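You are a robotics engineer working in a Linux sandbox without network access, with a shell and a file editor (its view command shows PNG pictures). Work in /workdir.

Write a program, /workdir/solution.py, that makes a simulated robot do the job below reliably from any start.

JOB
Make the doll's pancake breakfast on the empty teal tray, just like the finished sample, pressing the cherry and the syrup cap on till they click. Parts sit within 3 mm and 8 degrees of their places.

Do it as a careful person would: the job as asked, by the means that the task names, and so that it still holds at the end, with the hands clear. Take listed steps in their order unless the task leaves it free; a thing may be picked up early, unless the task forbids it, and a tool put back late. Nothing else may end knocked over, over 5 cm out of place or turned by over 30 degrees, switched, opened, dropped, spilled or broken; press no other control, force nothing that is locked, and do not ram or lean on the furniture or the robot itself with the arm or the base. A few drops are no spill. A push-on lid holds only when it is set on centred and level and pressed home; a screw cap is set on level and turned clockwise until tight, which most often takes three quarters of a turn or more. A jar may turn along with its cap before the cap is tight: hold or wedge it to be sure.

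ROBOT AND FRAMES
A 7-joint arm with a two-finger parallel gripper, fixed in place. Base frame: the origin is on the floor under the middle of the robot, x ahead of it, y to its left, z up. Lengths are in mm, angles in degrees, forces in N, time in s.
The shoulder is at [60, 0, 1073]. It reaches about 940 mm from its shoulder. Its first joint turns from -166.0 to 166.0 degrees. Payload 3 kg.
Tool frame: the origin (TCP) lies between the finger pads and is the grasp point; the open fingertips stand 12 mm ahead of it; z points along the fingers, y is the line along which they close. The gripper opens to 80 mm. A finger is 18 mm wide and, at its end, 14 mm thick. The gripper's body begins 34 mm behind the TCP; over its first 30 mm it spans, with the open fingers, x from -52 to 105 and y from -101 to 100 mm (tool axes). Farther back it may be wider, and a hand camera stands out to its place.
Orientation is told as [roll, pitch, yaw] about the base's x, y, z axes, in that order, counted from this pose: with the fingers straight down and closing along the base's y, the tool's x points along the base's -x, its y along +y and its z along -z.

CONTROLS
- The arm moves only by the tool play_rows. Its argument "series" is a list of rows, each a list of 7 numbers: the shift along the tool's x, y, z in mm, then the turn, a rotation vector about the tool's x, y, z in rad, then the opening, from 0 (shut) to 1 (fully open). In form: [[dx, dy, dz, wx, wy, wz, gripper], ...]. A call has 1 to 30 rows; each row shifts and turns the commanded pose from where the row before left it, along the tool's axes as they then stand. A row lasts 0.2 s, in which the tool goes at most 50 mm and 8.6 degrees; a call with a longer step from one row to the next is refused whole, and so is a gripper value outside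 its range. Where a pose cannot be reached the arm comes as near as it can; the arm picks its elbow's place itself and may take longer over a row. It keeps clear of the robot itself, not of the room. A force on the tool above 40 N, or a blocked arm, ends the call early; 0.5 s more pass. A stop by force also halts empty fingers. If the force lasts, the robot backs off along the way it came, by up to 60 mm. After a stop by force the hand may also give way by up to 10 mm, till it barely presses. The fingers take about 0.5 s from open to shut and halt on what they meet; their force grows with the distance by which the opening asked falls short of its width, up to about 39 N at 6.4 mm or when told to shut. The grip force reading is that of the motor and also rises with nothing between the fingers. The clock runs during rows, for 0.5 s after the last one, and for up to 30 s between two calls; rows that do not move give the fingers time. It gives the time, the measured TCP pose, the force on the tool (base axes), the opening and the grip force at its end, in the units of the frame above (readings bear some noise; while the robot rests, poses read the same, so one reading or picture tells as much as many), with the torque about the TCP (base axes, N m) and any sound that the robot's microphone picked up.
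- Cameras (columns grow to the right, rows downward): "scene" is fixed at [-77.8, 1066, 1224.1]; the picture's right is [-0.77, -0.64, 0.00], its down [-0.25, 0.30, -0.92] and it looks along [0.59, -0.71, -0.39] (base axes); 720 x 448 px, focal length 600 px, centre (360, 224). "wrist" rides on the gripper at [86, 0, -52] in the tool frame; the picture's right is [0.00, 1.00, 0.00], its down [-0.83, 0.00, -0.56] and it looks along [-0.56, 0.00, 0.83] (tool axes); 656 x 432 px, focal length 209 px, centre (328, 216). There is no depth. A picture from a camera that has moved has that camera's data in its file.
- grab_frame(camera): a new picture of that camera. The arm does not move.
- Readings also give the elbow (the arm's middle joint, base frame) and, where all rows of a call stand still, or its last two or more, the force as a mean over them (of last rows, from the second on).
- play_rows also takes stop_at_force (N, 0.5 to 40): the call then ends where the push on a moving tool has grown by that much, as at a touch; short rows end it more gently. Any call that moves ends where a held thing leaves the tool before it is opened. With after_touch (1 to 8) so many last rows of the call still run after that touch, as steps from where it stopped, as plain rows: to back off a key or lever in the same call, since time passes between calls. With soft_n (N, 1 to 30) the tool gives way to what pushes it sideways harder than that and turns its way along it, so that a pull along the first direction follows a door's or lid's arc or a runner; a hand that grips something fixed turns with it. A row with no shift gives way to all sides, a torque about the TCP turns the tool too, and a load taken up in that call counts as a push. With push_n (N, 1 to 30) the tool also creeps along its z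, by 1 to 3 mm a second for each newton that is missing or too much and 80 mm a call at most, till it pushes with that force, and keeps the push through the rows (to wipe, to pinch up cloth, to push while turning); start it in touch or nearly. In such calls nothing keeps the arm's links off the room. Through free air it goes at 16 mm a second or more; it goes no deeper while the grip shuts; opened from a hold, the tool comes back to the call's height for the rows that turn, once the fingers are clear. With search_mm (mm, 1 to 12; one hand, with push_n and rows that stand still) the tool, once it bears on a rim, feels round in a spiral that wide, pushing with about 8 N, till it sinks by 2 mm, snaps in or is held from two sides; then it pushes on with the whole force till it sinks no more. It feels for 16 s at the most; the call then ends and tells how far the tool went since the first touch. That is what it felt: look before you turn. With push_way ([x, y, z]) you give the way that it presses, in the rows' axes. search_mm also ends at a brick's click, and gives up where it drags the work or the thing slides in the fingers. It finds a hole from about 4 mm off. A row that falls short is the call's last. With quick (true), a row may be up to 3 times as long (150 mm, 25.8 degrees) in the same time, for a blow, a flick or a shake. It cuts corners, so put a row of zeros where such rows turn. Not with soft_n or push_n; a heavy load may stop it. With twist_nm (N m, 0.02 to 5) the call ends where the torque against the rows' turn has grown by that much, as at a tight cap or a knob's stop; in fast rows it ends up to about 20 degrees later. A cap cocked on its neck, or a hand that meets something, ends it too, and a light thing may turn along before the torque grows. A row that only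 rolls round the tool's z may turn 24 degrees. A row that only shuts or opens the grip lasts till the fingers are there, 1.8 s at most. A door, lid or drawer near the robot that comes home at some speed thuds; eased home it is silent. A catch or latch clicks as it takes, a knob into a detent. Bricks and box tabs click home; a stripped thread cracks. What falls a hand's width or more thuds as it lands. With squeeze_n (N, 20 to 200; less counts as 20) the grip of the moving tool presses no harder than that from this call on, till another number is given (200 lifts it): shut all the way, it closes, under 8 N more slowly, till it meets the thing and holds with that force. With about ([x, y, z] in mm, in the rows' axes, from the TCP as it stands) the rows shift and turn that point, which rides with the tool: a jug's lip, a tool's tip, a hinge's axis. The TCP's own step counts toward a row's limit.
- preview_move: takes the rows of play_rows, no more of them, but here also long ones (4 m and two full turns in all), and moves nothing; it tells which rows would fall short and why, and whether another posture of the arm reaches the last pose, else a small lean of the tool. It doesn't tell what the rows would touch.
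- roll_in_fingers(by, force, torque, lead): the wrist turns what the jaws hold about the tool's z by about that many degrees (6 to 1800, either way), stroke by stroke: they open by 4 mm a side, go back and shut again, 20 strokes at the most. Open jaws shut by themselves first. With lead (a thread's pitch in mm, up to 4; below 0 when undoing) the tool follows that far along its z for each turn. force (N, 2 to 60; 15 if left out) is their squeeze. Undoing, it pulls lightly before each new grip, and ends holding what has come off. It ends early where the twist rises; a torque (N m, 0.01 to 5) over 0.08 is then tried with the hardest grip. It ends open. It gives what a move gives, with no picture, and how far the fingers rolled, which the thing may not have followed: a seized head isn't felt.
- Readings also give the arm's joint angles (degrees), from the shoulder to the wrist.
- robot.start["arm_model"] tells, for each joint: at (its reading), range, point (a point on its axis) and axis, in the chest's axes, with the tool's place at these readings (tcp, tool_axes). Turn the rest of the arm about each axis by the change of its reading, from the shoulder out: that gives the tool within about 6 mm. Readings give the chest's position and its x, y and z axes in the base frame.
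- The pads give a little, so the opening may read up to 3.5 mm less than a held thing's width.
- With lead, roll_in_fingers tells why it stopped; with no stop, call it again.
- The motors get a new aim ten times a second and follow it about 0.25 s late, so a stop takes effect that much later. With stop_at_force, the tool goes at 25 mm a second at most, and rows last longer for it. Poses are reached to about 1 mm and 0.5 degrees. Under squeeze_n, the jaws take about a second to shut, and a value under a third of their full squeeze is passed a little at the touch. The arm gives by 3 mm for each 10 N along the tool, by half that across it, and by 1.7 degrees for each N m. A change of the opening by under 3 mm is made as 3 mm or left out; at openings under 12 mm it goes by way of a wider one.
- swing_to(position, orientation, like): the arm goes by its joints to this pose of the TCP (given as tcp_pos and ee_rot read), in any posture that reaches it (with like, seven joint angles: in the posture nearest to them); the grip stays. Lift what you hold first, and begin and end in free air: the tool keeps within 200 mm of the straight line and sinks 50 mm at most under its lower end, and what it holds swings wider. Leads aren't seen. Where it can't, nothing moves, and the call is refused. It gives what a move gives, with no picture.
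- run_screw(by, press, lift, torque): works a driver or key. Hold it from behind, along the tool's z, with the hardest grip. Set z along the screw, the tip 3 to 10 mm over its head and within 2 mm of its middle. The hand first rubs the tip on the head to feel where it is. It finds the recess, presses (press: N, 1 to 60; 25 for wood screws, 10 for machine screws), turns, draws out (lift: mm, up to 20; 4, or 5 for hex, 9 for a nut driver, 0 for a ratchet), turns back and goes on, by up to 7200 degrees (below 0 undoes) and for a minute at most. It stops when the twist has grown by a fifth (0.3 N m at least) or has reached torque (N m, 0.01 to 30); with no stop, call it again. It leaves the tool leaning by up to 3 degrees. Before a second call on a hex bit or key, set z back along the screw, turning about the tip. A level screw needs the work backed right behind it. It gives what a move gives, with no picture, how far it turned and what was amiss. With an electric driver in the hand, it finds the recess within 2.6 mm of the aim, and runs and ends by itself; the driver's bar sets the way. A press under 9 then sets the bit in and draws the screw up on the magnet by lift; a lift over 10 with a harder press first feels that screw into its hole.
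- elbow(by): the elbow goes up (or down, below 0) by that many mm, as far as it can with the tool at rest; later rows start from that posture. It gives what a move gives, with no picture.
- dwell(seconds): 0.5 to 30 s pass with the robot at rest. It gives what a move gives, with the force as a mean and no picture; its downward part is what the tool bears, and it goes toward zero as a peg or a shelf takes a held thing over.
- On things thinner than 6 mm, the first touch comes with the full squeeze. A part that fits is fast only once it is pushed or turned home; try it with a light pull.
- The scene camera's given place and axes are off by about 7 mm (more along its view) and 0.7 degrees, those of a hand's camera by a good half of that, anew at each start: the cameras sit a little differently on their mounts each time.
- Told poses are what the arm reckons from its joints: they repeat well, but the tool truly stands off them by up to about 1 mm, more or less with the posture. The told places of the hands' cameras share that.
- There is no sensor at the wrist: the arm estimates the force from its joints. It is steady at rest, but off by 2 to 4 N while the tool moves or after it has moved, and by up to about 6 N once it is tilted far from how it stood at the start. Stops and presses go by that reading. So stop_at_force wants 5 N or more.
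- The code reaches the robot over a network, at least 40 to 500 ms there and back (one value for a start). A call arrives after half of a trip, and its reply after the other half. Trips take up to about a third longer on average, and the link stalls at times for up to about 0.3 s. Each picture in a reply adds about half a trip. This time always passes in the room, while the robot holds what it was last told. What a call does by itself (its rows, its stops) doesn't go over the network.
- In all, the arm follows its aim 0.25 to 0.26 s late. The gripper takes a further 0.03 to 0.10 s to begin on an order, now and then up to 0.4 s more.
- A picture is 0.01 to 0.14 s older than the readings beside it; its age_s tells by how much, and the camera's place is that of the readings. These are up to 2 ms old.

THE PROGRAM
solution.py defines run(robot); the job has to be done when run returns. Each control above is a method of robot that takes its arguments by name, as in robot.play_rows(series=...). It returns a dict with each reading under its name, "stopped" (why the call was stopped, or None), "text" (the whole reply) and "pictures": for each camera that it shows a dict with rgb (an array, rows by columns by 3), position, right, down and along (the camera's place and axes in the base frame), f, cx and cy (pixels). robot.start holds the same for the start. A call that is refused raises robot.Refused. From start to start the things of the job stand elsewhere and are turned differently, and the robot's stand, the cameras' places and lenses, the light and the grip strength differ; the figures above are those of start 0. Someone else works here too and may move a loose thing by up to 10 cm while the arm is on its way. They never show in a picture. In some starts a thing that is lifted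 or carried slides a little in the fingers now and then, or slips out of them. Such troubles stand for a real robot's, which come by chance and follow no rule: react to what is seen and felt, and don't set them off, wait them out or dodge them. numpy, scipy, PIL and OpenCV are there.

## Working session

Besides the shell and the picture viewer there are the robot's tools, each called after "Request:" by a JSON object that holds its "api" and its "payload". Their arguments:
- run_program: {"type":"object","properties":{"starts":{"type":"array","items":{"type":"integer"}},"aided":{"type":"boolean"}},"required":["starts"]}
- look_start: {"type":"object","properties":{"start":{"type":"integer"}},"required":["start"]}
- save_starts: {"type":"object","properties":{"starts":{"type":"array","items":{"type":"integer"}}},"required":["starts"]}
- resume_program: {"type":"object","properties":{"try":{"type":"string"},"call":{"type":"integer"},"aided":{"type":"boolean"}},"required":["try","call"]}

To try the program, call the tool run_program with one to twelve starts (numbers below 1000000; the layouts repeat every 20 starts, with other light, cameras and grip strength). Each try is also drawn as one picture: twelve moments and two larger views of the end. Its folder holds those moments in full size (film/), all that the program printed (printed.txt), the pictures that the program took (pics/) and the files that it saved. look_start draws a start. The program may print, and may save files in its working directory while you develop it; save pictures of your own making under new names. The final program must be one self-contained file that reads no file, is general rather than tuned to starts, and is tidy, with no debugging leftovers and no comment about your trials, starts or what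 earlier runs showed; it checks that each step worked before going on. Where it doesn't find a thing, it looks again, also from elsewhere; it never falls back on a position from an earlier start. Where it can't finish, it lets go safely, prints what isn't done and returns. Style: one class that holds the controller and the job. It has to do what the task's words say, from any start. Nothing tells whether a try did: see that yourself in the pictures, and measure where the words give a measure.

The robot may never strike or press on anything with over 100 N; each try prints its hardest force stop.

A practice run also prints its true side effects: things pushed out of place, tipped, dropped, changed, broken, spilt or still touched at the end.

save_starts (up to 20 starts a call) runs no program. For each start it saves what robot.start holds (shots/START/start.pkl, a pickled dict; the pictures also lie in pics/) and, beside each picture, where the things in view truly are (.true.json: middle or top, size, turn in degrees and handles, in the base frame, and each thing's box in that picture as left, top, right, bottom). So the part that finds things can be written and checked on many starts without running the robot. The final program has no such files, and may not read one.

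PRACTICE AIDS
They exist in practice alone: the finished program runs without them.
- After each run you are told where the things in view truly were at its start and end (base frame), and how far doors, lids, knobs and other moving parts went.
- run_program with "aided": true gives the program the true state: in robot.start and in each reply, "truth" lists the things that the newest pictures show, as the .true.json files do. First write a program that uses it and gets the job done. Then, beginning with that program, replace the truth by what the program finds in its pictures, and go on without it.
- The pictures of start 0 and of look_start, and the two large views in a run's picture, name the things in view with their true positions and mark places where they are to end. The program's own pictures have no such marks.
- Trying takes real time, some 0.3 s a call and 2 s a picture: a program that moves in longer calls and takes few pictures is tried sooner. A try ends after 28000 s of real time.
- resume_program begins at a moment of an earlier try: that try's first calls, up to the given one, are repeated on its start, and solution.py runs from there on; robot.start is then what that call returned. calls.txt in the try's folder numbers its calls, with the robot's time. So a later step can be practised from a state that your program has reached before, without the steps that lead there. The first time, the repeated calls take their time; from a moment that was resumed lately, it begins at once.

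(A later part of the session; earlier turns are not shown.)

Request:
{"api": "run_program", "payload": {"starts": [1,2,3,4,7,8,14,18], "aided": true}}

```text
start 1: the program ran to its end; ended at 343 s after 204 calls; force stops 0; side effects: none; picture: runs/007_start1/film.png
truly, at the start (base frame, mm): doll breakfast tray middle [417.0, 545.0, 799.0], turned -45.0 degrees; large foam pancake middle [295.0, 659.0, 764.0], turned -52.0 degrees; large foam pancake middle [641.0, 364.0, 764.0], turned 105.0 degrees; medium foam pancake middle [672.0, 239.0, 764.0], turned -117.0 degrees; medium foam pancake middle [197.0, 562.0, 764.0], turned -46.0 degrees; small foam pancake middle [571.0, 410.0, 764.0], turned -38.0 degrees; small foam pancake middle [395.0, 398.0, 764.0], turned -35.0 degrees; foam cream swirl middle [271.0, 523.0, 765.0], turned 102.0 degrees; toy strawberry middle [522.0, 424.0, 770.0], turned 130.0 degrees; toy strawberry middle [415.0, 345.0, 770.0], turned 28.0 degrees; toy strawberry middle [471.0, 396.0, 770.0], turned -63.0 degrees; doll egg cup middle [592.0, 218.0, 770.0], turned 21.0 degrees; toy egg middle [379.0, 449.0, 771.0], turned 67.0 degrees; toy juice tumbler middle [315.0, 456.0, 776.0], turned 128.0 degrees; toy syrup bottle middle [716.0, 296.0, 781.0], turned -10.0 degrees; toy cherry middle [115.0, 632.0, 768.0], turned -72.0 degrees
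truly, at the end (base frame, mm): doll breakfast tray middle [417.0, 545.0, 799.0], turned -45.0 degrees; large foam pancake middle [295.0, 659.0, 764.0], turned -52.0 degrees; large foam pancake middle [641.0, 363.0, 764.0], turned 105.0 degrees; medium foam pancake middle [672.0, 238.0, 764.0], turned -116.0 degrees; medium foam pancake middle [197.0, 562.0, 764.0], turned -46.0 degrees; small foam pancake middle [571.0, 409.0, 764.0], turned -37.0 degrees; small foam pancake middle [395.0, 399.0, 764.0], turned -33.0 degrees; foam cream swirl middle [271.0, 523.0, 765.0], turned 101.0 degrees; toy strawberry middle [521.0, 425.0, 770.0], turned 129.0 degrees; toy strawberry middle [415.0, 344.0, 770.0], turned 24.0 degrees; toy strawberry middle [471.0, 395.0, 770.0], turned -65.0 degrees; doll egg cup middle [591.0, 217.0, 770.0], turned 22.0 degrees; toy egg middle [379.0, 449.0, 771.0], turned 67.0 degrees; toy juice tumbler middle [316.0, 456.0, 776.0], turned 126.0 degrees; toy syrup bottle middle [716.0, 295.0, 781.0], turned -9.0 degrees; toy cherry middle [115.0, 632.0, 768.0], turned -72.0 degrees
4.3 []
   T end toy juice tumbler [ -0.7  -0.5 113.8] tilt 0 [316.0, 456.0, 776.0] 33.5 0.1
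===== toy syrup bottle [716.0, 296.0, 781.0]
go [716. 296. 890.] err [ 0.   0.  -1.1] [0.07 0.21 0.1 ] F [-0.5, 2.6, 2.5] w 37.7 0.0 None t 317.8 []
go [716. 296. 830.] err [0.4 0.8 0.6] [-0.07 -0.07  0.1 ] F [1.4, 1.3, 1.7] w 37.7 0.0 None t 319.4 []
   T pre toy syrup bottle [ 0.2  0.8 49.6] tilt 0 [716.0, 296.0, 781.0] 37.7 0.0
go [716. 296. 830.] err [ 0.2 -0.4 -0.5] [-0.07 -0.07  0.1 ] F [0.8, 2.6, 0.6] w 37.7 0.1 None t 321.2 []
go [716. 296. 790.] err [ 0.1 -0.3 -0.2] [ 0.28  0.14 -0.4 ] F [1.0, 0.8, 1.4] w 37.7 0.1 None t 322.5 []
go [716. 296. 780.] err [-0.8  0.4  0.5] [-0.21  0.21  0.1 ] F [-0.1, 2.9, 1.6] w 37.7 0.0 None t 324.1 []
grip 16.0 21.3 26.5 [0.0, 1.7, 3.0] [715.2, 296.2, 780.6] None 326.1
   T grip toy syrup bottle [ 0.7 -0.4 -1.4] tilt 1 [716.0, 296.0, 782.0] 21.3 26.5
go [716. 296. 800.] err [ 0.5  0.  -0.3] [0.21 0.07 0.1 ] F [-0.7, 1.8, 0.2] w 21.3 26.7 None t 327.3 []
   T lift1 toy syrup bottle [ 1.1  0.4 -1.3] tilt 1 [717.0, 295.0, 801.0] 21.3 26.7
go [716. 296. 890.] err [-0.4 -0.4 -0.7] [0.14 0.28 0.1 ] F [0.1, -0.3, 2.0] w 21.3 26.7 None t 329.1 []
   T lift2 toy syrup bottle [ 0.7  0.1 -0.7] tilt 1 [716.0, 295.0, 890.0] 21.3 26.7
go [417. 545. 890.] err [ 1.7  0.5 -2. ] [-0.4 -0.4  0.1] F [-0.2, 0.9, 1.2] w 21.3 26.9 None t 332.1 []
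   T carry toy syrup bottle [ 0.5  0.7 -1. ] tilt 0 [418.0, 545.0, 889.0] 21.3 26.9
go [716. 296. 890.] err [-2.1 -0.6 -2. ] [ 0.07  0.07 -0.4 ] F [-0.7, 0.4, 0.6] w 21.3 26.8 None t 335.0 []
   T back toy syrup bottle [ 0.4  0.2 -1. ] tilt 1 [714.0, 295.0, 889.0] 21.3 26.8
go [716. 296. 790.] err [-0.1  0.2  0.8] [ 0.07 -0.07  0.  ] F [0.0, 2.1, 0.5] w 21.3 26.7 None t 336.9 []
   T low toy syrup bottle [ 0.2  0.1 -1.2] tilt 1 [716.0, 296.0, 792.0] 21.3 26.7
go [716. 296. 780.] err [0.  0.  0.5] [ 0.07 -0.07  0.  ] F [0.2, 0.7, 3.7] w 21.3 27.6 stopped in row 4: the force on the tool changed by as much as was asked; the commanded pose now lies on the row's line, as far along as the tool got t 339.0 ["stopped in row 4: the force on the tool changed by as much as was asked; the commanded pose now lies on the row's line, as far along as the tool got"]
grip 32.0 32.2 0.0 [-0.3, 0.8, 2.5] [716.0, 296.0, 780.4] None 340.6
go [716. 296. 890.] err [-0.2 -0.1 -0.3] [ 0.07 -0.07  0.  ] F [0.6, 1.7, 0.9] w 32.2 0.0 None t 342.1 []
   T end toy syrup bottle [  0.8   0.7 108.7] tilt 0 [716.0, 295.0, 781.0] 32.2 0.0

start 2: the program ran to its end; ended at 272 s after 204 calls; force stops 0; side effects: none; picture: runs/007_start2/film.png
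truly, at the start (base frame, mm): doll breakfast tray middle [488.0, 332.0, 799.0], turned -45.0 degrees; large foam pancake middle [361.0, 435.0, 764.0], turned -46.0 degrees; large foam pancake middle [701.0, 56.0, 764.0], turned -134.0 degrees; medium foam pancake middle [767.0, 104.0, 764.0], turned -141.0 degrees; medium foam pancake middle [305.0, 315.0, 764.0], turned -75.0 degrees; small foam pancake middle [548.0, 163.0, 764.0], turned 120.0 degrees; small foam pancake middle [433.0, 185.0, 764.0], turned -110.0 degrees; foam cream swirl middle [377.0, 297.0, 765.0], turned 64.0 degrees; toy strawberry middle [378.0, 222.0, 770.0], turned 109.0 degrees; toy strawberry middle [597.0, 139.0, 770.0], turned -43.0 degrees; toy strawberry middle [426.0, 256.0, 770.0], turned -138.0 degrees; doll egg cup middle [636.0, 70.0, 770.0], turned 134.0 degrees; toy egg middle [557.0, 43.0, 771.0], turned -128.0 degrees; toy juice tumbler middle [713.0, 181.0, 776.0], turned -150.0 degrees; toy syrup bottle middle [798.0, 13.0, 781.0], turned -165.0 degrees; toy cherry middle [186.0, 378.0, 768.0], turned -124.0 degrees
truly, at the end (base frame, mm): doll breakfast tray middle [488.0, 332.0, 799.0], turned -45.0 degrees; large foam pancake middle [361.0, 435.0, 764.0], turned -46.0 degrees; large foam pancake middle [701.0, 56.0, 764.0], turned -134.0 degrees; medium foam pancake middle [767.0, 103.0, 764.0], turned -141.0 degrees; medium foam pancake middle [305.0, 315.0, 764.0], turned -75.0 degrees; small foam pancake middle [548.0, 164.0, 764.0], turned 120.0 degrees; small foam pancake middle [432.0, 185.0, 764.0], turned -111.0 degrees; foam cream swirl middle [378.0, 298.0, 765.0], turned 62.0 degrees; toy strawberry middle [378.0, 222.0, 770.0], turned 111.0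 degrees; toy strawberry middle [596.0, 140.0, 770.0], turned -43.0 degrees; toy strawberry middle [427.0, 257.0, 770.0], turned -138.0 degrees; doll egg cup middle [636.0, 70.0, 770.0], turned 134.0 degrees; toy egg middle [557.0, 43.0, 771.0], turned -127.0 degrees; toy juice tumbler middle [713.0, 181.0, 776.0], turned -150.0 degrees; toy syrup bottle middle [798.0, 15.0, 781.0], turned -165.0 degrees; toy cherry middle [186.0, 378.0, 768.0], turned -124.0 degrees
0, 787.0] 22.5 19.1
go [713. 181. 780.] err [ 0.1 -0.5 -0.3] [-0.28  0.   -0.  ] F [0.6, 0.3, 0.9] w 22.5 19.0 None t 246.6 []
grip 34.0 34.4 0.0 [0.3, 0.4, 0.0] [713.1, 180.5, 779.7] None 247.8
go [713. 181. 890.] err [-0.3  0.2 -0.7] [-0.07  0.21  0.2 ] F [0.6, 0.1, -0.9] w 34.4 0.0 None t 249.1 []
   T end toy juice tumbler [  0.6  -0.5 113.3] tilt 0 [713.0, 181.0, 776.0] 34.4 0.0
===== toy syrup bottle [798.0, 13.0, 781.0]
go [798.  13. 890.] err [0.9 0.7 0. ] [0.28 0.28 0.2 ] F [-0.4, 1.0, -0.5] w 38.4 0.1 None t 250.8 []
go [798.  13. 830.] err [ 0.  -0.5 -0.4] [-0.14 -0.28 -0.4 ] F [1.0, 1.4, 0.4] w 38.4 0.1 None t 252.2 []
   T pre toy syrup bottle [-0.6 -0.3 48.6] tilt 0 [798.0, 13.0, 781.0] 38.4 0.1
go [798.  13. 830.] err [ 0.  -0.6  0.1] [ 0.   -0.28  0.1 ] F [0.4, 0.9, 1.1] w 38.4 0.0 None t 253.3 []
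go [798.  13. 790.] err [0.1 1.2 0. ] [0.07 0.21 0.1 ] F [-1.0, -0.2, -0.3] w 38.4 0.0 None t 254.4 []
go [798.  13. 780.] err [-0.3 -0.8  0.5] [0.07 0.21 0.1 ] F [-0.8, 0.0, -0.2] w 38.4 0.1 None t 255.7 []
grip 16.0 21.2 23.9 [-0.8, 0.0, -0.2] [797.7, 12.2, 780.6] None 257.0
   T grip toy syrup bottle [-1.1 -0.1 -1.4] tilt 0 [797.0, 13.0, 782.0] 21.2 23.9
go [798.  13. 800.] err [-0.8  0.  -1.1] [-0.07 -0.21  0.1 ] F [0.2, 0.6, -0.5] w 21.2 23.4 None t 257.9 []
   T lift1 toy syrup bottle [-0.8 -0.6 -1.1] tilt 0 [797.0, 14.0, 800.0] 21.2 23.4
go [798.  13. 890.] err [0.5 0.2 0.6] [ 0.07  0.07 -0.4 ] F [-0.3, 0.4, -0.6] w 21.2 22.7 None t 259.3 []
   T lift2 toy syrup bottle [-0.9 -0.2 -1.4] tilt 0 [798.0, 14.0, 892.0] 21.2 22.7
go [488. 332. 890.] err [-1.4 -1.5 -0.4] [0.1 0.  0.3] F [0.2, -0.6, 0.4] w 21.2 23.3 None t 262.4 []
   T carry toy syrup bottle [-1.5 -0.4 -0.4] tilt 0 [487.0, 332.0, 890.0] 21.2 23.3
go [798.  13. 890.] err [-0.9 -0.2  1.2] [-0.14  0.   -0.4 ] F [-0.6, 0.0, -0.2] w 21.2 23.8 None t 265.5 []
   T back toy syrup bottle [-0.9 -0.8 -0.8] tilt 0 [797.0, 14.0, 892.0] 21.2 23.8
go [798.  13. 790.] err [ 1.3 -0.7  0.4] [-0.21 -0.07 -0.  ] F [-0.4, 0.1, -0.2] w 21.2 23.1 None t 266.9 []
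   T low toy syrup bottle [-0.7 -0.3 -0.6] tilt 1 [799.0, 13.0, 791.0] 21.2 23.1
go [798.  13. 780.] err [-0.2  0.9  0.5] [-0.21 -0.07 -0.  ] F [0.5, -1.3, 1.6] w 21.2 23.5 None t 268.4 []
grip 32.0 32.3 0.0 [0.2, -0.7, -0.4] [797.4, 13.7, 779.9] None 270.1
go [798.  13. 890.] err [-1.3 -0.6 -0.3] [ 0.28 -0.14 -0.  ] F [-0.4, 0.4, -1.0] w 32.3 0.1 None t 271.3 []
   T end toy syrup bottle [ -0.7  -2.2 108.7] tilt 0 [798.0, 15.0, 781.0] 32.3 0.1

start 3: the program ran to its end; ended at 283 s after 204 calls; force stops 0; side effects: none; picture: runs/007_start3/film.png
truly, at the start (base frame, mm): doll breakfast tray middle [419.0, 478.0, 799.0], turned -46.0 degrees; large foam pancake middle [285.0, 582.0, 764.0], turned -32.0 degrees; large foam pancake middle [423.0, 299.0, 764.0], turned -25.0 degrees; medium foam pancake middle [578.0, 301.0, 764.0], turned 26.0 degrees; medium foam pancake middle [267.0, 406.0, 764.0], turned 121.0 degrees; small foam pancake middle [701.0, 285.0, 764.0], turned 53.0 degrees; small foam pancake middle [506.0, 323.0, 764.0], turned -132.0 degrees; foam cream swirl middle [351.0, 321.0, 765.0], turned -43.0 degrees; toy strawberry middle [198.0, 461.0, 770.0], turned -90.0 degrees; toy strawberry middle [350.0, 623.0, 770.0], turned -168.0 degrees; toy strawberry middle [556.0, 370.0, 770.0], turned 124.0 degrees; doll egg cup middle [568.0, 145.0, 770.0], turned 90.0 degrees; toy egg middle [716.0, 124.0, 771.0], turned -124.0 degrees; toy juice tumbler middle [493.0, 231.0, 776.0], turned 53.0 degrees; toy syrup bottle middle [645.0, 262.0, 781.0], turned -19.0 degrees; toy cherry middle [335.0, 413.0, 768.0], turned -26.0 degrees
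truly, at the end (base frame, mm): doll breakfast tray middle [419.0, 478.0, 799.0], turned -46.0 degrees; large foam pancake middle [285.0, 582.0, 764.0], turned -32.0 degrees; large foam pancake middle [423.0, 298.0, 764.0], turned -25.0 degrees; medium foam pancake middle [578.0, 302.0, 764.0], turned 29.0 degrees; medium foam pancake middle [267.0, 406.0, 764.0], turned 120.0 degrees; small foam pancake middle [703.0, 284.0, 764.0], turned 52.0 degrees; small foam pancake middle [506.0, 323.0, 764.0], turned -131.0 degrees; foam cream swirl middle [351.0, 321.0, 765.0], turned -43.0 degrees; toy strawberry middle [198.0, 461.0, 770.0], turned -90.0 degrees; toy strawberry middle [350.0, 623.0, 770.0], turned -168.0 degrees; toy strawberry middle [556.0, 370.0, 770.0], turned 123.0 degrees; doll egg cup middle [568.0, 146.0, 770.0], turned 90.0 degrees; toy egg middle [715.0, 124.0, 771.0], turned -124.0 degrees; toy juice tumbler middle [494.0, 231.0, 776.0], turned 54.0 degrees; toy syrup bottle middle [646.0, 262.0, 781.0], turned -19.0 degrees; toy cherry middle [335.0, 413.0, 768.0], turned -26.0 degrees
ow toy syrup bottle [-0.6 -0.2 -3.5] tilt 0 [644.0, 263.0, 794.0] 21.4 21.3
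go [645. 262. 780.] err [ 0.7 -0.4  0.7] [ 0.57 -0.01 -0.  ] F [-2.3, -0.2, 1.0] w 21.4 21.2 None t 258.3 []
grip 32.0 32.4 0.1 [-1.8, 0.1, 0.5] [645.8, 261.6, 780.7] None 259.6
go [645. 262. 890.] err [-1.   0.1 -0.2] [ 0.35 -0.36 -0.  ] F [-0.7, -0.2, 0.1] w 32.4 0.0 None t 260.9 []
   T end toy syrup bottle [  1.5  -0.4 108.8] tilt 0 [646.0, 262.0, 781.0] 32.4 0.0
===== toy cherry [335.0, 413.0, 768.0]
go [335. 413. 890.] err [ 0.1 -0.5 -1. ] [-0.14  0.   -0.2 ] F [0.3, -1.0, 1.1] w 32.4 0.1 None t 264.0 []
go [335. 413. 830.] err [0.3 0.  0.5] [-0.14  0.14  0.1 ] F [-1.0, 0.2, 1.6] w 32.4 0.1 None t 265.3 []
   T pre toy cherry [-0.   0.2 62.5] tilt 0 [335.0, 413.0, 768.0] 32.4 0.1
go [335. 413. 830.] err [ 0.   0.2 -0.4] [ 0.28 -0.15  0.1 ] F [-0.7, -0.6, 2.4] w 32.4 0.0 None t 266.5 []
go [335. 413. 785.] err [ 0.  -0.2  0.5] [-0.14  0.14  0.1 ] F [-1.0, -0.4, 1.0] w 32.4 0.1 None t 267.4 []
go [335. 413. 775.] err [0.  0.6 0. ] [-0.14  0.14  0.2 ] F [-1.7, -0.5, 0.6] w 32.4 0.0 None t 268.6 []
grip 12.0 15.8 16.2 [-1.5, -0.3, 0.9] [335.2, 413.4, 774.9] None 270.1
   T grip toy cherry [ 0.4 -0.1  6.9] tilt 0 [335.0, 413.0, 768.0] 15.8 16.2
go [335. 413. 800.] err [ 0.4 -0.6 -0.5] [ 0.   0.  -0.4] F [0.0, -0.9, -0.5] w 15.8 15.8 None t 271.2 []
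   T lift1 toy cherry [ 0.6 -0.   6.5] tilt 0 [335.0, 412.0, 793.0] 15.8 15.8
go [335. 413. 890.] err [-1.2 -0.1 -0.4] [0. 0. 0.] F [-0.5, -0.3, -0.5] w 15.8 16.3 None t 272.7 []
   T lift2 toy cherry [-0.2 -0.1  6.6] tilt 0 [334.0, 413.0, 883.0] 15.8 16.3
go [419. 478. 890.] err [-0.1  1.1  1.3] [-0.2 -0.3  0.1] F [-2.3, -1.0, 0.0] w 15.8 16.6 None t 274.6 []
   T carry toy cherry [ 0.1 -0.1  6.3] tilt 0 [419.0, 479.0, 885.0] 15.8 16.6
go [335. 413. 890.] err [-0.2 -0.5  0. ] [0.  0.  0.1] F [-0.5, -0.4, 0.7] w 15.8 16.0 None t 276.8 []
   T back toy cherry [ 0.2 -0.5  7. ] tilt 0 [335.0, 412.0, 883.0] 15.8 16.0
go [335. 413. 785.] err [0.3 0.5 0.2] [0.  0.  0.3] F [-1.4, -0.6, 0.6] w 15.8 16.2 None t 278.3 []
   T low toy cherry [-0.1  0.6  6.2] tilt 0 [335.0, 414.0, 779.0] 15.8 16.2
go [335. 413. 775.] err [0.3 0.4 0. ] [ 0.   0.  -0.2] F [-0.5, -0.8, 1.2] w 15.8 15.9 None t 279.8 []
grip 28.0 27.9 0.0 [-0.4, -0.9, 1.2] [335.3, 413.3, 774.9] None 280.9
go [335. 413. 890.] err [ 0.  -1.3 -0.6] [ 0.   0.  -0.3] F [-0.8, -0.6, -0.3] w 27.9 0.0 None t 282.2 []
   T end toy cherry [ -0.9   0.9 121.4] tilt 0 [335.0, 413.0, 768.0] 27.9 0.0

start 4: the program ran to its end; ended at 258 s after 204 calls; force stops 0; side effects: none; picture: runs/007_start4/film.png
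truly, at the start (base frame, mm): doll breakfast tray middle [382.0, 439.0, 799.0], turned -45.0 degrees; large foam pancake middle [300.0, 583.0, 764.0], turned -30.0 degrees; large foam pancake middle [619.0, 46.0, 764.0], turned 35.0 degrees; medium foam pancake middle [377.0, 229.0, 764.0], turned 138.0 degrees; medium foam pancake middle [213.0, 505.0, 764.0], turned 54.0 degrees; small foam pancake middle [517.0, 331.0, 764.0], turned -69.0 degrees; small foam pancake middle [446.0, 172.0, 764.0], turned 36.0 degrees; foam cream swirl middle [198.0, 384.0, 765.0], turned -79.0 degrees; toy strawberry middle [453.0, 271.0, 770.0], turned -35.0 degrees; toy strawberry middle [273.0, 309.0, 770.0], turned 145.0 degrees; toy strawberry middle [253.0, 409.0, 770.0], turned 52.0 degrees; doll egg cup middle [650.0, 258.0, 770.0], turned -177.0 degrees; toy egg middle [683.0, 182.0, 771.0], turned 34.0 degrees; toy juice tumbler middle [547.0, 203.0, 776.0], turned 3.0 degrees; toy syrup bottle middle [678.0, 92.0, 781.0], turned -76.0 degrees; toy cherry middle [145.0, 482.0, 768.0], turned -87.0 degrees
truly, at the end (base frame, mm): doll breakfast tray middle [382.0, 439.0, 799.0], turned -45.0 degrees; large foam pancake middle [300.0, 583.0, 764.0], turned -30.0 degrees; large foam pancake middle [619.0, 46.0, 764.0], turned 34.0 degrees; medium foam pancake middle [377.0, 229.0, 764.0], turned 138.0 degrees; medium foam pancake middle [213.0, 505.0, 764.0], turned 54.0 degrees; small foam pancake middle [516.0, 331.0, 764.0], turned -68.0 degrees; small foam pancake middle [446.0, 172.0, 764.0], turned 33.0 degrees; foam cream swirl middle [197.0, 385.0, 765.0], turned -80.0 degrees; toy strawberry middle [452.0, 271.0, 770.0], turned -33.0 degrees; toy strawberry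 middle [273.0, 310.0, 770.0], turned 146.0 degrees; toy strawberry middle [253.0, 409.0, 770.0], turned 52.0 degrees; doll egg cup middle [650.0, 258.0, 770.0], turned -178.0 degrees; toy egg middle [683.0, 183.0, 771.0], turned 33.0 degrees; toy juice tumbler middle [547.0, 204.0, 776.0], turned 2.0 degrees; toy syrup bottle middle [679.0, 92.0, 781.0], turned -75.0 degrees; toy cherry middle [145.0, 482.0, 768.0], turned -87.0 degrees
nd toy juice tumbler [ -1.5  -1.3 113.9] tilt 0 [547.0, 204.0, 776.0] 33.6 0.1
===== toy syrup bottle [678.0, 92.0, 781.0]
go [678.  92. 890.] err [ 0.8 -0.2 -1.1] [0.07 0.35 0.  ] F [0.2, -1.7, -0.5] w 37.8 0.2 None t 239.7 []
go [678.  92. 830.] err [-0.4  0.3  0. ] [ 0.21 -0.35  0.  ] F [1.0, -1.2, 0.2] w 37.8 0.0 None t 240.9 []
   T pre toy syrup bottle [ 0.4  0.3 49. ] tilt 0 [678.0, 92.0, 781.0] 37.8 0.0
go [678.  92. 830.] err [ 0.5 -0.3  0. ] [-0.28 -0.14 -0.1 ] F [2.6, -0.7, -0.7] w 37.8 0.1 None t 241.7 []
go [678.  92. 790.] err [-0.1  0.6  0.3] [-0.07  0.35 -0.1 ] F [1.4, -0.1, -0.1] w 37.8 0.0 None t 242.5 []
go [678.  92. 780.] err [-0.5  0.4  0. ] [ 0.42  0.14 -0.  ] F [-0.4, -0.9, 0.2] w 37.8 0.0 None t 243.7 []
grip 16.0 21.6 18.6 [0.9, -0.7, 0.1] [677.6, 92.2, 780.1] None 244.8
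   T grip toy syrup bottle [ 0.4 -0.1 -1.9] tilt 0 [678.0, 92.0, 782.0] 21.6 18.6
go [678.  92. 800.] err [-0.5 -0.7 -0.3] [-0.07 -0.07  0.  ] F [1.3, -1.5, -2.3] w 21.6 18.4 None t 245.6 []
   T lift1 toy syrup bottle [ 0.6 -0.1 -1.3] tilt 0 [678.0, 91.0, 801.0] 21.6 18.4
go [678.  92. 890.] err [-0.1  0.1  0.2] [-0.14  0.   -0.  ] F [0.7, -0.6, -2.8] w 21.6 18.9 None t 246.9 []
   T lift2 toy syrup bottle [ 0.9 -0.7 -1.8] tilt 0 [679.0, 92.0, 892.0] 21.6 18.9
go [382. 439. 890.] err [-0.2 -0.6  1.1] [ 0.3 -0.1  0.5] F [1.4, 0.7, -1.6] w 21.6 18.3 None t 249.9 []
   T carry toy syrup bottle [ 1.4 -0.2 -0.9] tilt 0 [382.0, 437.0, 892.0] 21.6 18.3
go [678.  92. 890.] err [-1.7 -1.5 -0.4] [-0.28  0.28 -0.4 ] F [-0.1, -0.4, -1.5] w 21.6 18.7 None t 252.9 []
   T back toy syrup bottle [ 0.8 -0.1 -1.4] tilt 1 [677.0, 90.0, 891.0] 21.6 18.7
go [678.  92. 790.] err [-0.4 -0.3  0.3] [-0.07 -0.21 -0.1 ] F [0.7, -0.2, -1.0] w 21.6 18.2 None t 254.2 []
   T low toy syrup bottle [ 0.8  0.2 -1.7] tilt 0 [678.0, 91.0, 792.0] 21.6 18.2
go [678.  92. 780.] err [0.2 0.3 0.1] [0.14 0.28 0.4 ] F [-0.2, -1.2, 0.4] w 21.6 18.7 stopped in row 4: the force on the tool changed by as much as was asked; the commanded pose now lies on the row's line, as far along as the tool got t 256.0 ["stopped in row 4: the force on the tool changed by as much as was asked; the commanded pose now lies on the row's line, as far along as the tool got"]
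grip 32.0 31.5 0.0 [0.1, -1.2, 0.9] [678.2, 92.2, 780.2] None 257.1
go [678.  92. 890.] err [-0.8  0.3 -0.2] [-0.   -0.14 -0.2 ] F [0.6, -1.0, 0.1] w 31.5 0.1 None t 258.3 []
   T end toy syrup bottle [  1.3  -0.9 108.8] tilt 0 [679.0, 92.0, 781.0] 31.5 0.1

start 7: the program ran to its end; ended at 330 s after 204 calls; force stops 1, the hardest at 40 N; side effects: none; picture: runs/007_start7/film.png
truly, at the start (base frame, mm): doll breakfast tray middle [452.0, 439.0, 799.0], turned -45.0 degrees; large foam pancake middle [334.0, 558.0, 764.0], turned -88.0 degrees; large foam pancake middle [426.0, 300.0, 764.0], turned -48.0 degrees; medium foam pancake middle [671.0, 228.0, 764.0], turned 20.0 degrees; medium foam pancake middle [258.0, 471.0, 764.0], turned -38.0 degrees; small foam pancake middle [762.0, 187.0, 764.0], turned -21.0 degrees; small foam pancake middle [587.0, 127.0, 764.0], turned 71.0 degrees; foam cream swirl middle [368.0, 369.0, 765.0], turned -38.0 degrees; toy strawberry middle [561.0, 184.0, 770.0], turned 46.0 degrees; toy strawberry middle [494.0, 202.0, 770.0], turned 15.0 degrees; toy strawberry middle [545.0, 273.0, 770.0], turned 42.0 degrees; doll egg cup middle [305.0, 366.0, 770.0], turned 56.0 degrees; toy egg middle [471.0, 242.0, 771.0], turned -92.0 degrees; toy juice tumbler middle [621.0, 340.0, 776.0], turned -151.0 degrees; toy syrup bottle middle [636.0, 86.0, 781.0], turned -54.0 degrees; toy cherry middle [413.0, 601.0, 768.0], turned 111.0 degrees
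truly, at the end (base frame, mm): doll breakfast tray middle [452.0, 439.0, 799.0], turned -45.0 degrees; large foam pancake middle [334.0, 558.0, 764.0], turned -88.0 degrees; large foam pancake middle [425.0, 299.0, 764.0], turned -48.0 degrees; medium foam pancake middle [670.0, 228.0, 764.0], turned 20.0 degrees; medium foam pancake middle [258.0, 471.0, 764.0], turned -38.0 degrees; small foam pancake middle [761.0, 186.0, 764.0], turned -24.0 degrees; small foam pancake middle [586.0, 128.0, 764.0], turned 69.0 degrees; foam cream swirl middle [368.0, 370.0, 765.0], turned -37.0 degrees; toy strawberry middle [561.0, 184.0, 770.0], turned 46.0 degrees; toy strawberry middle [494.0, 203.0, 770.0], turned 22.0 degrees; toy strawberry middle [545.0, 273.0, 770.0], turned 42.0 degrees; doll egg cup middle [305.0, 367.0, 770.0], turned 56.0 degrees; toy egg middle [471.0, 242.0, 771.0], turned -93.0 degrees; toy juice tumbler middle [620.0, 340.0, 776.0], turned -150.0 degrees; toy syrup bottle middle [636.0, 86.0, 781.0], turned -54.0 degrees; toy cherry middle [413.0, 601.0, 768.0], turned 111.0 degrees
3] [ 0.28 -0.14  0.1 ] F [0.2, -1.1, 0.6] w 38.3 0.0 None t 305.3 ['stops so far: 1, the hardest at 40 N']
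go [636.  86. 830.] err [ 0.2 -1.8  0. ] [0.   0.28 0.  ] F [0.5, -0.9, 0.5] w 38.3 0.1 None t 307.6 ['stops so far: 1, the hardest at 40 N']
   T pre toy syrup bottle [-1.2 -1.3 49. ] tilt 0 [636.0, 86.0, 781.0] 38.3 0.1
go [636.  86. 830.] err [-0.3  0.7  0. ] [-0.07 -0.35  0.1 ] F [1.5, -0.4, -0.5] w 38.3 0.2 None t 309.2 ['stops so far: 1, the hardest at 40 N']
go [636.  86. 790.] err [ 0.7 -0.1  1. ] [0.   0.28 0.  ] F [-0.4, -1.1, 0.6] w 38.3 0.1 None t 310.3 ['stops so far: 1, the hardest at 40 N']
go [636.  86. 780.] err [-0.3  0.  -0.3] [ 0.35 -0.07 -0.  ] F [1.0, -0.9, 0.2] w 38.3 0.0 None t 312.0 ['stops so far: 1, the hardest at 40 N']
grip 16.0 21.2 20.4 [0.5, 0.2, -0.2] [634.8, 85.7, 779.0] None 314.1
   T grip toy syrup bottle [-0.1 -0.4 -3. ] tilt 0 [635.0, 86.0, 782.0] 21.2 20.4
go [636.  86. 800.] err [ 0.3  0.6 -0.3] [-0.42  0.   -0.  ] F [1.3, -0.9, -0.7] w 21.2 20.5 None t 315.4 ['stops so far: 1, the hardest at 40 N']
   T lift1 toy syrup bottle [ 0.2 -0.8 -2.3] tilt 1 [637.0, 87.0, 802.0] 21.2 20.5
go [636.  86. 890.] err [-0.1 -0.9  0.6] [0. 0. 0.] F [1.0, -0.9, 0.0] w 21.2 20.4 None t 317.1 ['stops so far: 1, the hardest at 40 N']
   T lift2 toy syrup bottle [ 0.1 -0.  -2.4] tilt 0 [636.0, 85.0, 893.0] 21.2 20.4
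go [452. 439. 890.] err [ 1.2  0.1 -0.2] [0.1 0.  0.2] F [1.3, -1.2, -0.1] w 21.2 20.6 None t 320.0 ['stops so far: 1, the hardest at 40 N']
   T carry toy syrup bottle [ 0.1  0.2 -2.2] tilt 0 [453.0, 439.0, 892.0] 21.2 20.6
go [636.  86. 890.] err [-1.9 -0.8 -0.2] [-0.07 -0.07 -0.8 ] F [1.1, -0.7, 0.3] w 21.2 20.4 None t 323.2 ['stops so far: 1, the hardest at 40 N']
   T back toy syrup bottle [ 0.1  0.2 -2.2] tilt 0 [634.0, 85.0, 892.0] 21.2 20.4
go [636.  86. 790.] err [0.  0.1 0. ] [-0.    0.14  0.3 ] F [0.1, -0.7, 0.2] w 21.2 20.5 None t 324.9 ['stops so far: 1, the hardest at 40 N']
   T low toy syrup bottle [ 0.1  0.1 -3. ] tilt 0 [636.0, 86.0, 793.0] 21.2 20.5
go [636.  86. 780.] err [-0.3  0.4  0.5] [-0.    0.14  0.2 ] F [1.0, -0.9, -0.1] w 21.2 20.5 None t 326.6 ['stops so far: 1, the hardest at 40 N']
grip 32.0 32.2 0.1 [0.5, -1.2, 0.0] [635.7, 86.3, 780.5] None 328.0
go [636.  86. 890.] err [-0.5  0.7 -0.1] [-0.07  0.07 -0.2 ] F [0.3, -1.3, -0.8] w 32.2 0.1 None t 329.5 ['stops so far: 1, the hardest at 40 N']
   T end toy syrup bottle [ 8.000e-01 -1.000e-01  1.089e+02] tilt 0 [636.0, 86.0, 781.0] 32.2 0.1

start 8: the program ran to its end; ended at 311 s after 220 calls; force stops 0; side effects: none; picture: runs/007_start8/film.png
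truly, at the start (base frame, mm): doll breakfast tray middle [495.0, 389.0, 799.0], turned -42.0 degrees; large foam pancake middle [392.0, 544.0, 764.0], turned -73.0 degrees; large foam pancake middle [516.0, 191.0, 764.0], turned -45.0 degrees; medium foam pancake middle [755.0, 125.0, 764.0], turned -148.0 degrees; medium foam pancake middle [275.0, 418.0, 764.0], turned -6.0 degrees; small foam pancake middle [698.0, 189.0, 764.0], turned -152.0 degrees; small foam pancake middle [768.0, 228.0, 764.0], turned 156.0 degrees; foam cream swirl middle [472.0, 239.0, 765.0], turned 109.0 degrees; toy strawberry middle [585.0, 279.0, 770.0], turned -48.0 degrees; toy strawberry middle [656.0, 284.0, 770.0], turned 36.0 degrees; toy strawberry middle [381.0, 267.0, 770.0], turned -179.0 degrees; doll egg cup middle [638.0, 34.0, 770.0], turned -48.0 degrees; toy egg middle [415.0, 333.0, 771.0], turned 73.0 degrees; toy juice tumbler middle [725.0, 52.0, 776.0], turned -42.0 degrees; toy syrup bottle middle [582.0, 166.0, 781.0], turned -157.0 degrees; toy cherry middle [359.0, 319.0, 768.0], turned -165.0 degrees
truly, at the end (base frame, mm): doll breakfast tray middle [495.0, 389.0, 799.0], turned -42.0 degrees; large foam pancake middle [392.0, 544.0, 764.0], turned -73.0 degrees; large foam pancake middle [515.0, 191.0, 764.0], turned -45.0 degrees; medium foam pancake middle [754.0, 124.0, 764.0], turned -148.0 degrees; medium foam pancake middle [275.0, 418.0, 764.0], turned -6.0 degrees; small foam pancake middle [698.0, 188.0, 764.0], turned -151.0 degrees; small foam pancake middle [769.0, 229.0, 764.0], turned 156.0 degrees; foam cream swirl middle [472.0, 239.0, 765.0], turned 109.0 degrees; toy strawberry middle [585.0, 279.0, 770.0], turned -49.0 degrees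; toy strawberry middle [655.0, 283.0, 770.0], turned 35.0 degrees; toy strawberry middle [381.0, 267.0, 770.0], turned -179.0 degrees; doll egg cup middle [637.0, 33.0, 770.0], turned -49.0 degrees; toy egg middle [415.0, 332.0, 771.0], turned 73.0 degrees; toy juice tumbler middle [726.0, 51.0, 776.0], turned -42.0 degrees; toy syrup bottle middle [581.0, 165.0, 781.0], turned -157.0 degrees; toy cherry middle [359.0, 319.0, 768.0], turned -164.0 degrees
up bottle [ 0.1  0.3 -2.5] tilt 0 [583.0, 165.0, 793.0] 21.3 30.6
go [582. 166. 780.] err [-1.1 -0.8 -0.2] [-0.14 -0.01 -0.  ] F [0.8, 1.2, 0.0] w 21.3 30.5 None t 286.1 []
grip 32.0 32.1 0.0 [0.5, 1.0, 0.2] [580.9, 165.1, 779.8] None 287.3
go [582. 166. 890.] err [-0.2 -0.2 -0.6] [-0.14 -0.01 -0.  ] F [-0.7, -0.9, -0.5] w 32.1 0.0 None t 288.6 []
   T end toy syrup bottle [ -0.2   0.9 108.4] tilt 0 [581.0, 165.0, 781.0] 32.1 0.0
===== toy cherry [359.0, 319.0, 768.0]
go [359. 319. 890.] err [1.  0.7 1.9] [ 0.14  0.01 -0.3 ] F [0.9, -2.5, 1.6] w 32.1 0.0 None t 291.7 []
go [359. 319. 830.] err [ 0.1  0.7 -0.2] [ 0.13  0.15 -0.1 ] F [1.6, -2.5, -2.3] w 32.1 0.1 None t 293.0 []
   T pre toy cherry [ 0.6 -0.6 61.8] tilt 0 [359.0, 319.0, 768.0] 32.1 0.1
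go [359. 319. 830.] err [0. 0. 0.] [ 0.13  0.15 -0.1 ] F [1.1, -2.4, -1.7] w 32.1 0.0 None t 294.1 []
go [359. 319. 785.] err [0.2 0.  0.6] [-0.36  0.05  0.4 ] F [0.1, -2.1, -0.6] w 32.1 0.0 None t 295.0 []
go [359. 319. 775.] err [-0.1 -0.2  0.2] [ 0.3  -0.41 -0.1 ] F [-1.0, -1.2, 0.4] w 32.1 0.1 None t 296.3 []
grip 12.0 16.2 23.0 [-0.9, -1.4, 0.6] [359.0, 318.7, 775.2] None 297.6
   T grip toy cherry [-0.2  0.2  7.2] tilt 0 [359.0, 319.0, 768.0] 16.2 23.0
go [359. 319. 800.] err [-0.5 -0.2  0. ] [ 0.21  0.08 -0.1 ] F [0.3, -2.1, -0.3] w 16.2 22.1 None t 298.8 []
   T lift1 toy cherry [-0.5 -0.3  7. ] tilt 1 [359.0, 319.0, 793.0] 16.2 22.1
go [359. 319. 890.] err [ 0.3  0.6 -0.6] [-0.1   0.49 -0.1 ] F [1.2, -0.8, 0.1] w 16.2 23.1 None t 300.3 []
   T lift2 toy cherry [-0.1  0.5  7.4] tilt 1 [359.0, 320.0, 882.0] 16.2 23.1
go [495. 389. 890.] err [0.9 0.6 0.5] [-0.19 -0.11  0.2 ] F [2.4, -1.9, -0.3] w 16.2 23.3 None t 302.2 []
   T carry toy cherry [-0.4 -0.1  6.5] tilt 1 [496.0, 390.0, 884.0] 16.2 23.3
go [359. 319. 890.] err [-0.5 -0.2 -0.6] [-0.13 -0.15  0.1 ] F [0.4, -0.8, 1.4] w 16.2 22.8 None t 304.6 []
   T back toy cherry [-0.5 -0.2  6.4] tilt 0 [359.0, 319.0, 883.0] 16.2 22.8
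go [359. 319. 785.] err [0.2 1.1 0.1] [0.14 0.01 0.1 ] F [0.0, -1.1, 0.6] w 16.2 22.4 None t 306.1 []
   T low toy cherry [0.2 0.1 7.1] tilt 0 [359.0, 320.0, 778.0] 16.2 22.4
go [359. 319. 775.] err [-0.2  0.3  0.2] [0.14 0.01 0.1 ] F [1.2, -2.5, 0.3] w 16.2 22.9 None t 307.6 []
grip 28.0 28.4 0.0 [0.7, -1.8, 0.6] [358.7, 318.8, 775.3] None 309.1
go [359. 319. 890.] err [-0.1 -0.2 -0.5] [ 0.22 -0.06 -0.2 ] F [0.9, -1.6, -0.9] w 28.4 0.1 None t 310.3 []
   T end toy cherry [  0.2  -0.2 121.5] tilt 0 [359.0, 319.0, 768.0] 28.4 0.1

start 14: the program ran to its end; ended at 277 s after 173 calls; force stops 0; side effects: none; picture: runs/007_start14/film.png
truly, at the start (base frame, mm): doll breakfast tray middle [537.0, 70.0, 799.0], turned -92.0 degrees; large foam pancake middle [497.0, 258.0, 764.0], turned -91.0 degrees; large foam pancake middle [388.0, -209.0, 764.0], turned -151.0 degrees; medium foam pancake middle [534.0, -131.0, 764.0], turned -53.0 degrees; medium foam pancake middle [343.0, 208.0, 764.0], turned 109.0 degrees; small foam pancake middle [553.0, -237.0, 764.0], turned -129.0 degrees; small foam pancake middle [428.0, -20.0, 764.0], turned -91.0 degrees; foam cream swirl middle [426.0, 186.0, 765.0], turned 20.0 degrees; toy strawberry middle [412.0, 247.0, 770.0], turned -39.0 degrees; toy strawberry middle [375.0, 124.0, 770.0], turned 147.0 degrees; toy strawberry middle [462.0, -196.0, 770.0], turned -103.0 degrees; doll egg cup middle [468.0, -308.0, 770.0], turned 52.0 degrees; toy egg middle [430.0, 93.0, 771.0], turned -144.0 degrees; toy juice tumbler middle [369.0, -61.0, 776.0], turned -105.0 degrees; toy syrup bottle middle [447.0, -117.0, 781.0], turned 82.0 degrees; toy cherry middle [367.0, 425.0, 768.0], turned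 52.0 degrees
truly, at the end (base frame, mm): doll breakfast tray middle [537.0, 70.0, 799.0], turned -92.0 degrees; large foam pancake middle [497.0, 258.0, 764.0], turned -91.0 degrees; large foam pancake middle [388.0, -210.0, 764.0], turned -152.0 degrees; medium foam pancake middle [534.0, -131.0, 764.0], turned -51.0 degrees; medium foam pancake middle [343.0, 208.0, 764.0], turned 109.0 degrees; small foam pancake middle [553.0, -237.0, 764.0], turned -130.0 degrees; small foam pancake middle [429.0, -20.0, 764.0], turned -91.0 degrees; foam cream swirl middle [426.0, 186.0, 765.0], turned 20.0 degrees; toy strawberry middle [412.0, 247.0, 770.0], turned -39.0 degrees; toy strawberry middle [376.0, 124.0, 770.0], turned 172.0 degrees; toy strawberry middle [462.0, -196.0, 770.0], turned -104.0 degrees; doll egg cup middle [467.0, -308.0, 770.0], turned 51.0 degrees; toy egg middle [431.0, 93.0, 771.0], turned -144.0 degrees; toy juice tumbler middle [369.0, -61.0, 776.0], turned -105.0 degrees; toy syrup bottle middle [447.0, -118.0, 781.0], turned 82.0 degrees; toy cherry middle [367.0, 425.0, 768.0], turned 52.0 degrees
0.4 -0.4  0. ] [-0.19  0.21  0.2 ] F [-0.6, 1.9, 0.2] w 22.3 26.1 None t 248.9 []
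grip 34.0 34.3 0.1 [-0.5, 2.0, 0.4] [368.7, -61.3, 780.1] None 250.4
go [369. -61. 890.] err [-0.8 -0.7  0.2] [ 0.2  -0.11  0.1 ] F [-1.1, 0.9, -0.6] w 34.3 0.0 None t 252.2 []
   T end toy juice tumbler [ -0.3  -0.6 114.2] tilt 0 [369.0, -61.0, 776.0] 34.3 0.0
===== toy syrup bottle [447.0, -117.0, 781.0]
go [ 447. -117.  890.] err [ 1.  -0.7  0.1] [ 0.1  0.1 -0.2] F [-1.1, 1.1, -0.2] w 38.4 0.1 None t 253.7 []
go [ 447. -117.  830.] err [-0.8  0.5  0. ] [-0.  -0.1 -0.2] F [-1.5, -0.1, -0.5] w 38.4 0.0 None t 255.1 []
   T pre toy syrup bottle [ 0.5 -0.7 49. ] tilt 0 [447.0, -117.0, 781.0] 38.4 0.0
go [ 447. -117.  830.] err [ 0.3 -0.1 -0.2] [0.  0.  0.3] F [-0.4, 1.0, -1.1] w 38.4 0.0 None t 256.6 []
go [ 447. -117.  790.] err [-0.7  0.2  0.3] [ 0.1 -0.1  0.2] F [-1.7, 1.1, -0.1] w 38.4 0.1 None t 257.7 []
go [ 447. -117.  780.] err [ 0.5  0.4 -0.2] [ 0.   0.  -0.3] F [-0.1, 0.2, 0.3] w 38.4 0.0 None t 259.1 []
grip 16.0 21.1 26.2 [-0.1, 0.3, 0.2] [447.5, -116.5, 779.9] None 261.1
   T grip toy syrup bottle [ 0.5 -0.5 -2.1] tilt 0 [448.0, -117.0, 782.0] 21.1 26.2
go [ 447. -117.  800.] err [ 0.2 -1.  -0.3] [ 0.   0.  -0.2] F [-0.4, 0.9, -1.2] w 21.1 25.6 None t 262.4 []
   T lift1 toy syrup bottle [ 0.   0.2 -1.3] tilt 0 [447.0, -118.0, 801.0] 21.1 25.6
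go [ 447. -117.  890.] err [-0.2  0.2  0.5] [-0.  -0.1  0.3] F [-1.8, 0.8, -1.7] w 21.1 25.9 None t 264.2 []
   T lift2 toy syrup bottle [ 0.2 -0.2 -1.5] tilt 0 [447.0, -117.0, 892.0] 21.1 25.9
go [537.  70. 890.] err [-0.3 -1.3 -1.1] [-0.21 -0.06 -0.2 ] F [-1.6, 0.9, -0.8] w 21.1 26.3 None t 267.1 []
   T carry toy syrup bottle [ 0.3 -0.7 -2.1] tilt 0 [537.0, 68.0, 891.0] 21.1 26.3
go [ 447. -117.  890.] err [1.5 0.8 0.6] [0.11 0.2  0.  ] F [-0.9, 0.4, -0.9] w 21.1 25.8 None t 269.9 []
   T back toy syrup bottle [ 0.8 -0.5 -1.4] tilt 0 [449.0, -117.0, 892.0] 21.1 25.8
go [ 447. -117.  790.] err [-0.2  0.7 -0.2] [-0.1  0.1 -0. ] F [-1.3, 1.0, -1.7] w 21.1 25.7 None t 271.7 []
   T low toy syrup bottle [ 0.7 -0.2 -2.2] tilt 0 [447.0, -117.0, 792.0] 21.1 25.7
go [ 447. -117.  780.] err [-0.1 -0.7 -0.2] [-0.1  0.1 -0. ] F [-1.5, 0.6, 0.1] w 21.1 26.5 None t 273.4 []
grip 32.0 32.2 0.1 [-1.5, 0.6, 0.3] [446.9, -117.6, 779.8] None 274.8
go [ 447. -117.  890.] err [-1.  -0.3  0.2] [-0.01 -0.3   0.1 ] F [-1.1, 1.2, -1.0] w 32.2 0.0 None t 276.4 []
   T end toy syrup bottle [  0.7  -0.5 109.2] tilt 0 [447.0, -118.0, 781.0] 32.2 0.0

start 18: the program ran to its end; ended at 264 s after 189 calls; force stops 0; side effects: none; picture: runs/007_start18/film.png
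truly, at the start (base frame, mm): doll breakfast tray middle [346.0, 474.0, 799.0], turned -45.0 degrees; large foam pancake middle [206.0, 568.0, 764.0], turned -39.0 degrees; large foam pancake middle [382.0, 245.0, 764.0], turned -72.0 degrees; medium foam pancake middle [507.0, 239.0, 764.0], turned -174.0 degrees; medium foam pancake middle [138.0, 499.0, 764.0], turned -45.0 degrees; small foam pancake middle [652.0, 173.0, 764.0], turned 46.0 degrees; small foam pancake middle [574.0, 302.0, 764.0], turned 63.0 degrees; foam cream swirl middle [233.0, 415.0, 765.0], turned 81.0 degrees; toy strawberry middle [188.0, 485.0, 770.0], turned 37.0 degrees; toy strawberry middle [272.0, 383.0, 770.0], turned 130.0 degrees; toy strawberry middle [187.0, 376.0, 770.0], turned -150.0 degrees; doll egg cup middle [452.0, 301.0, 770.0], turned 55.0 degrees; toy egg middle [513.0, 64.0, 771.0], turned 109.0 degrees; toy juice tumbler middle [338.0, 340.0, 776.0], turned 169.0 degrees; toy syrup bottle middle [478.0, 397.0, 781.0], turned -39.0 degrees; toy cherry middle [40.0, 606.0, 768.0], turned 75.0 degrees
truly, at the end (base frame, mm): doll breakfast tray middle [346.0, 474.0, 799.0], turned -45.0 degrees; large foam pancake middle [206.0, 568.0, 764.0], turned -39.0 degrees; large foam pancake middle [381.0, 245.0, 764.0], turned -72.0 degrees; medium foam pancake middle [507.0, 239.0, 764.0], turned -174.0 degrees; medium foam pancake middle [138.0, 499.0, 764.0], turned -45.0 degrees; small foam pancake middle [652.0, 173.0, 764.0], turned 46.0 degrees; small foam pancake middle [573.0, 302.0, 764.0], turned 62.0 degrees; foam cream swirl middle [233.0, 414.0, 765.0], turned 81.0 degrees; toy strawberry middle [188.0, 485.0, 770.0], turned 37.0 degrees; toy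 strawberry middle [271.0, 382.0, 770.0], turned 130.0 degrees; toy strawberry middle [189.0, 377.0, 770.0], turned -156.0 degrees; doll egg cup middle [452.0, 301.0, 770.0], turned 56.0 degrees; toy egg middle [513.0, 63.0, 771.0], turned 109.0 degrees; toy juice tumbler middle [338.0, 339.0, 776.0], turned 170.0 degrees; toy syrup bottle middle [478.0, 397.0, 781.0], turned -39.0 degrees; toy cherry middle [40.0, 606.0, 768.0], turned 75.0 degrees
8. 340. 780.] err [ 0.2 -0.2  0.2] [ 0.   -0.14  0.2 ] F [0.5, 0.6, 0.5] w 23.0 17.8 None t 239.3 []
grip 34.0 34.1 0.0 [0.1, 1.0, 0.1] [338.3, 339.9, 780.3] None 240.7
go [338. 340. 890.] err [-0.4 -0.2  0.2] [ 0.14 -0.14  0.1 ] F [-0.2, 0.4, -0.1] w 34.1 0.0 None t 242.0 []
   T end toy juice tumbler [  0.7  -0.8 114.2] tilt 0 [338.0, 339.0, 776.0] 34.1 0.0
===== toy syrup bottle [478.0, 397.0, 781.0]
go [478. 397. 890.] err [ 0.3  0.6 -0.2] [-0.35  0.21  0.3 ] F [0.3, -0.5, -0.1] w 37.9 0.0 None t 245.3 []
go [478. 397. 830.] err [0.2 0.1 0.1] [ 0.21 -0.07  0.1 ] F [-0.3, -0.7, 1.1] w 37.9 0.0 None t 246.6 []
   T pre toy syrup bottle [ 0.   0.4 49.1] tilt 0 [478.0, 397.0, 781.0] 37.9 0.0
go [478. 397. 830.] err [-0.2  0.2  0.2] [ 0.14 -0.14 -0.4 ] F [-0.2, -1.3, 0.5] w 37.9 0.1 None t 247.8 []
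go [478. 397. 790.] err [0.1 0.4 0.2] [-0.28  0.14  0.1 ] F [1.3, -0.9, 0.2] w 37.9 0.1 None t 248.8 []
go [478. 397. 780.] err [-0.4 -0.4 -0.7] [ 0.21 -0.07  0.1 ] F [-0.5, -0.5, 1.3] w 37.9 0.0 None t 250.1 []
grip 16.0 21.4 17.9 [0.0, -0.5, 1.2] [477.6, 396.7, 779.4] None 251.4
   T grip toy syrup bottle [ 0.8  0.2 -2.6] tilt 0 [478.0, 396.0, 782.0] 21.4 17.9
go [478. 397. 800.] err [-0.2 -0.2  0.2] [ 0.21 -0.07  0.1 ] F [1.0, -1.5, 0.6] w 21.4 17.8 None t 252.5 []
   T lift1 toy syrup bottle [-0.  -0.3 -1.8] tilt 0 [478.0, 397.0, 802.0] 21.4 17.8
go [478. 397. 890.] err [0.1 0.  0.5] [-0.21  0.07 -0.4 ] F [1.3, -0.4, 0.3] w 21.4 18.2 None t 253.8 []
   T lift2 toy syrup bottle [-0.1  0.1 -2.5] tilt 0 [478.0, 397.0, 893.0] 21.4 18.2
go [346. 474. 890.] err [ 0.2  0.  -0.6] [ 0.  -0.1  0.6] F [0.8, 0.0, 1.1] w 21.4 18.2 None t 255.8 []
   T carry toy syrup bottle [-0.   0.2 -2.6] tilt 0 [346.0, 474.0, 892.0] 21.4 18.2
go [478. 397. 890.] err [-0.3 -0.4  0. ] [-0.07  0.35 -0.6 ] F [-0.4, 1.7, -0.8] w 21.4 17.8 None t 257.6 []
   T back toy syrup bottle [ 0.6  0.2 -2. ] tilt 1 [478.0, 396.0, 892.0] 21.4 17.8
go [478. 397. 790.] err [-0.3 -0.2 -0.1] [ 0.   -0.28  0.1 ] F [0.8, -0.6, 0.3] w 21.4 17.5 None t 259.3 []
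   T low toy syrup bottle [ 0.1 -0.4 -2.1] tilt 0 [478.0, 397.0, 792.0] 21.4 17.5
go [478. 397. 780.] err [ 0.1 -0.3 -0.2] [ 0.07 -0.21  0.4 ] F [0.0, -0.2, 2.0] w 21.4 17.7 None t 260.8 []
grip 32.0 32.4 0.1 [0.5, 0.5, 0.6] [478.0, 397.1, 780.2] None 262.1
go [478. 397. 890.] err [ 0.3 -0.1 -0.3] [0.  0.  0.1] F [0.4, 0.3, 0.1] w 32.4 0.0 None t 263.4 []
   T end toy syrup bottle [-3.000e-01  1.000e-01  1.087e+02] tilt 0 [478.0, 397.0, 781.0] 32.4 0.0
```

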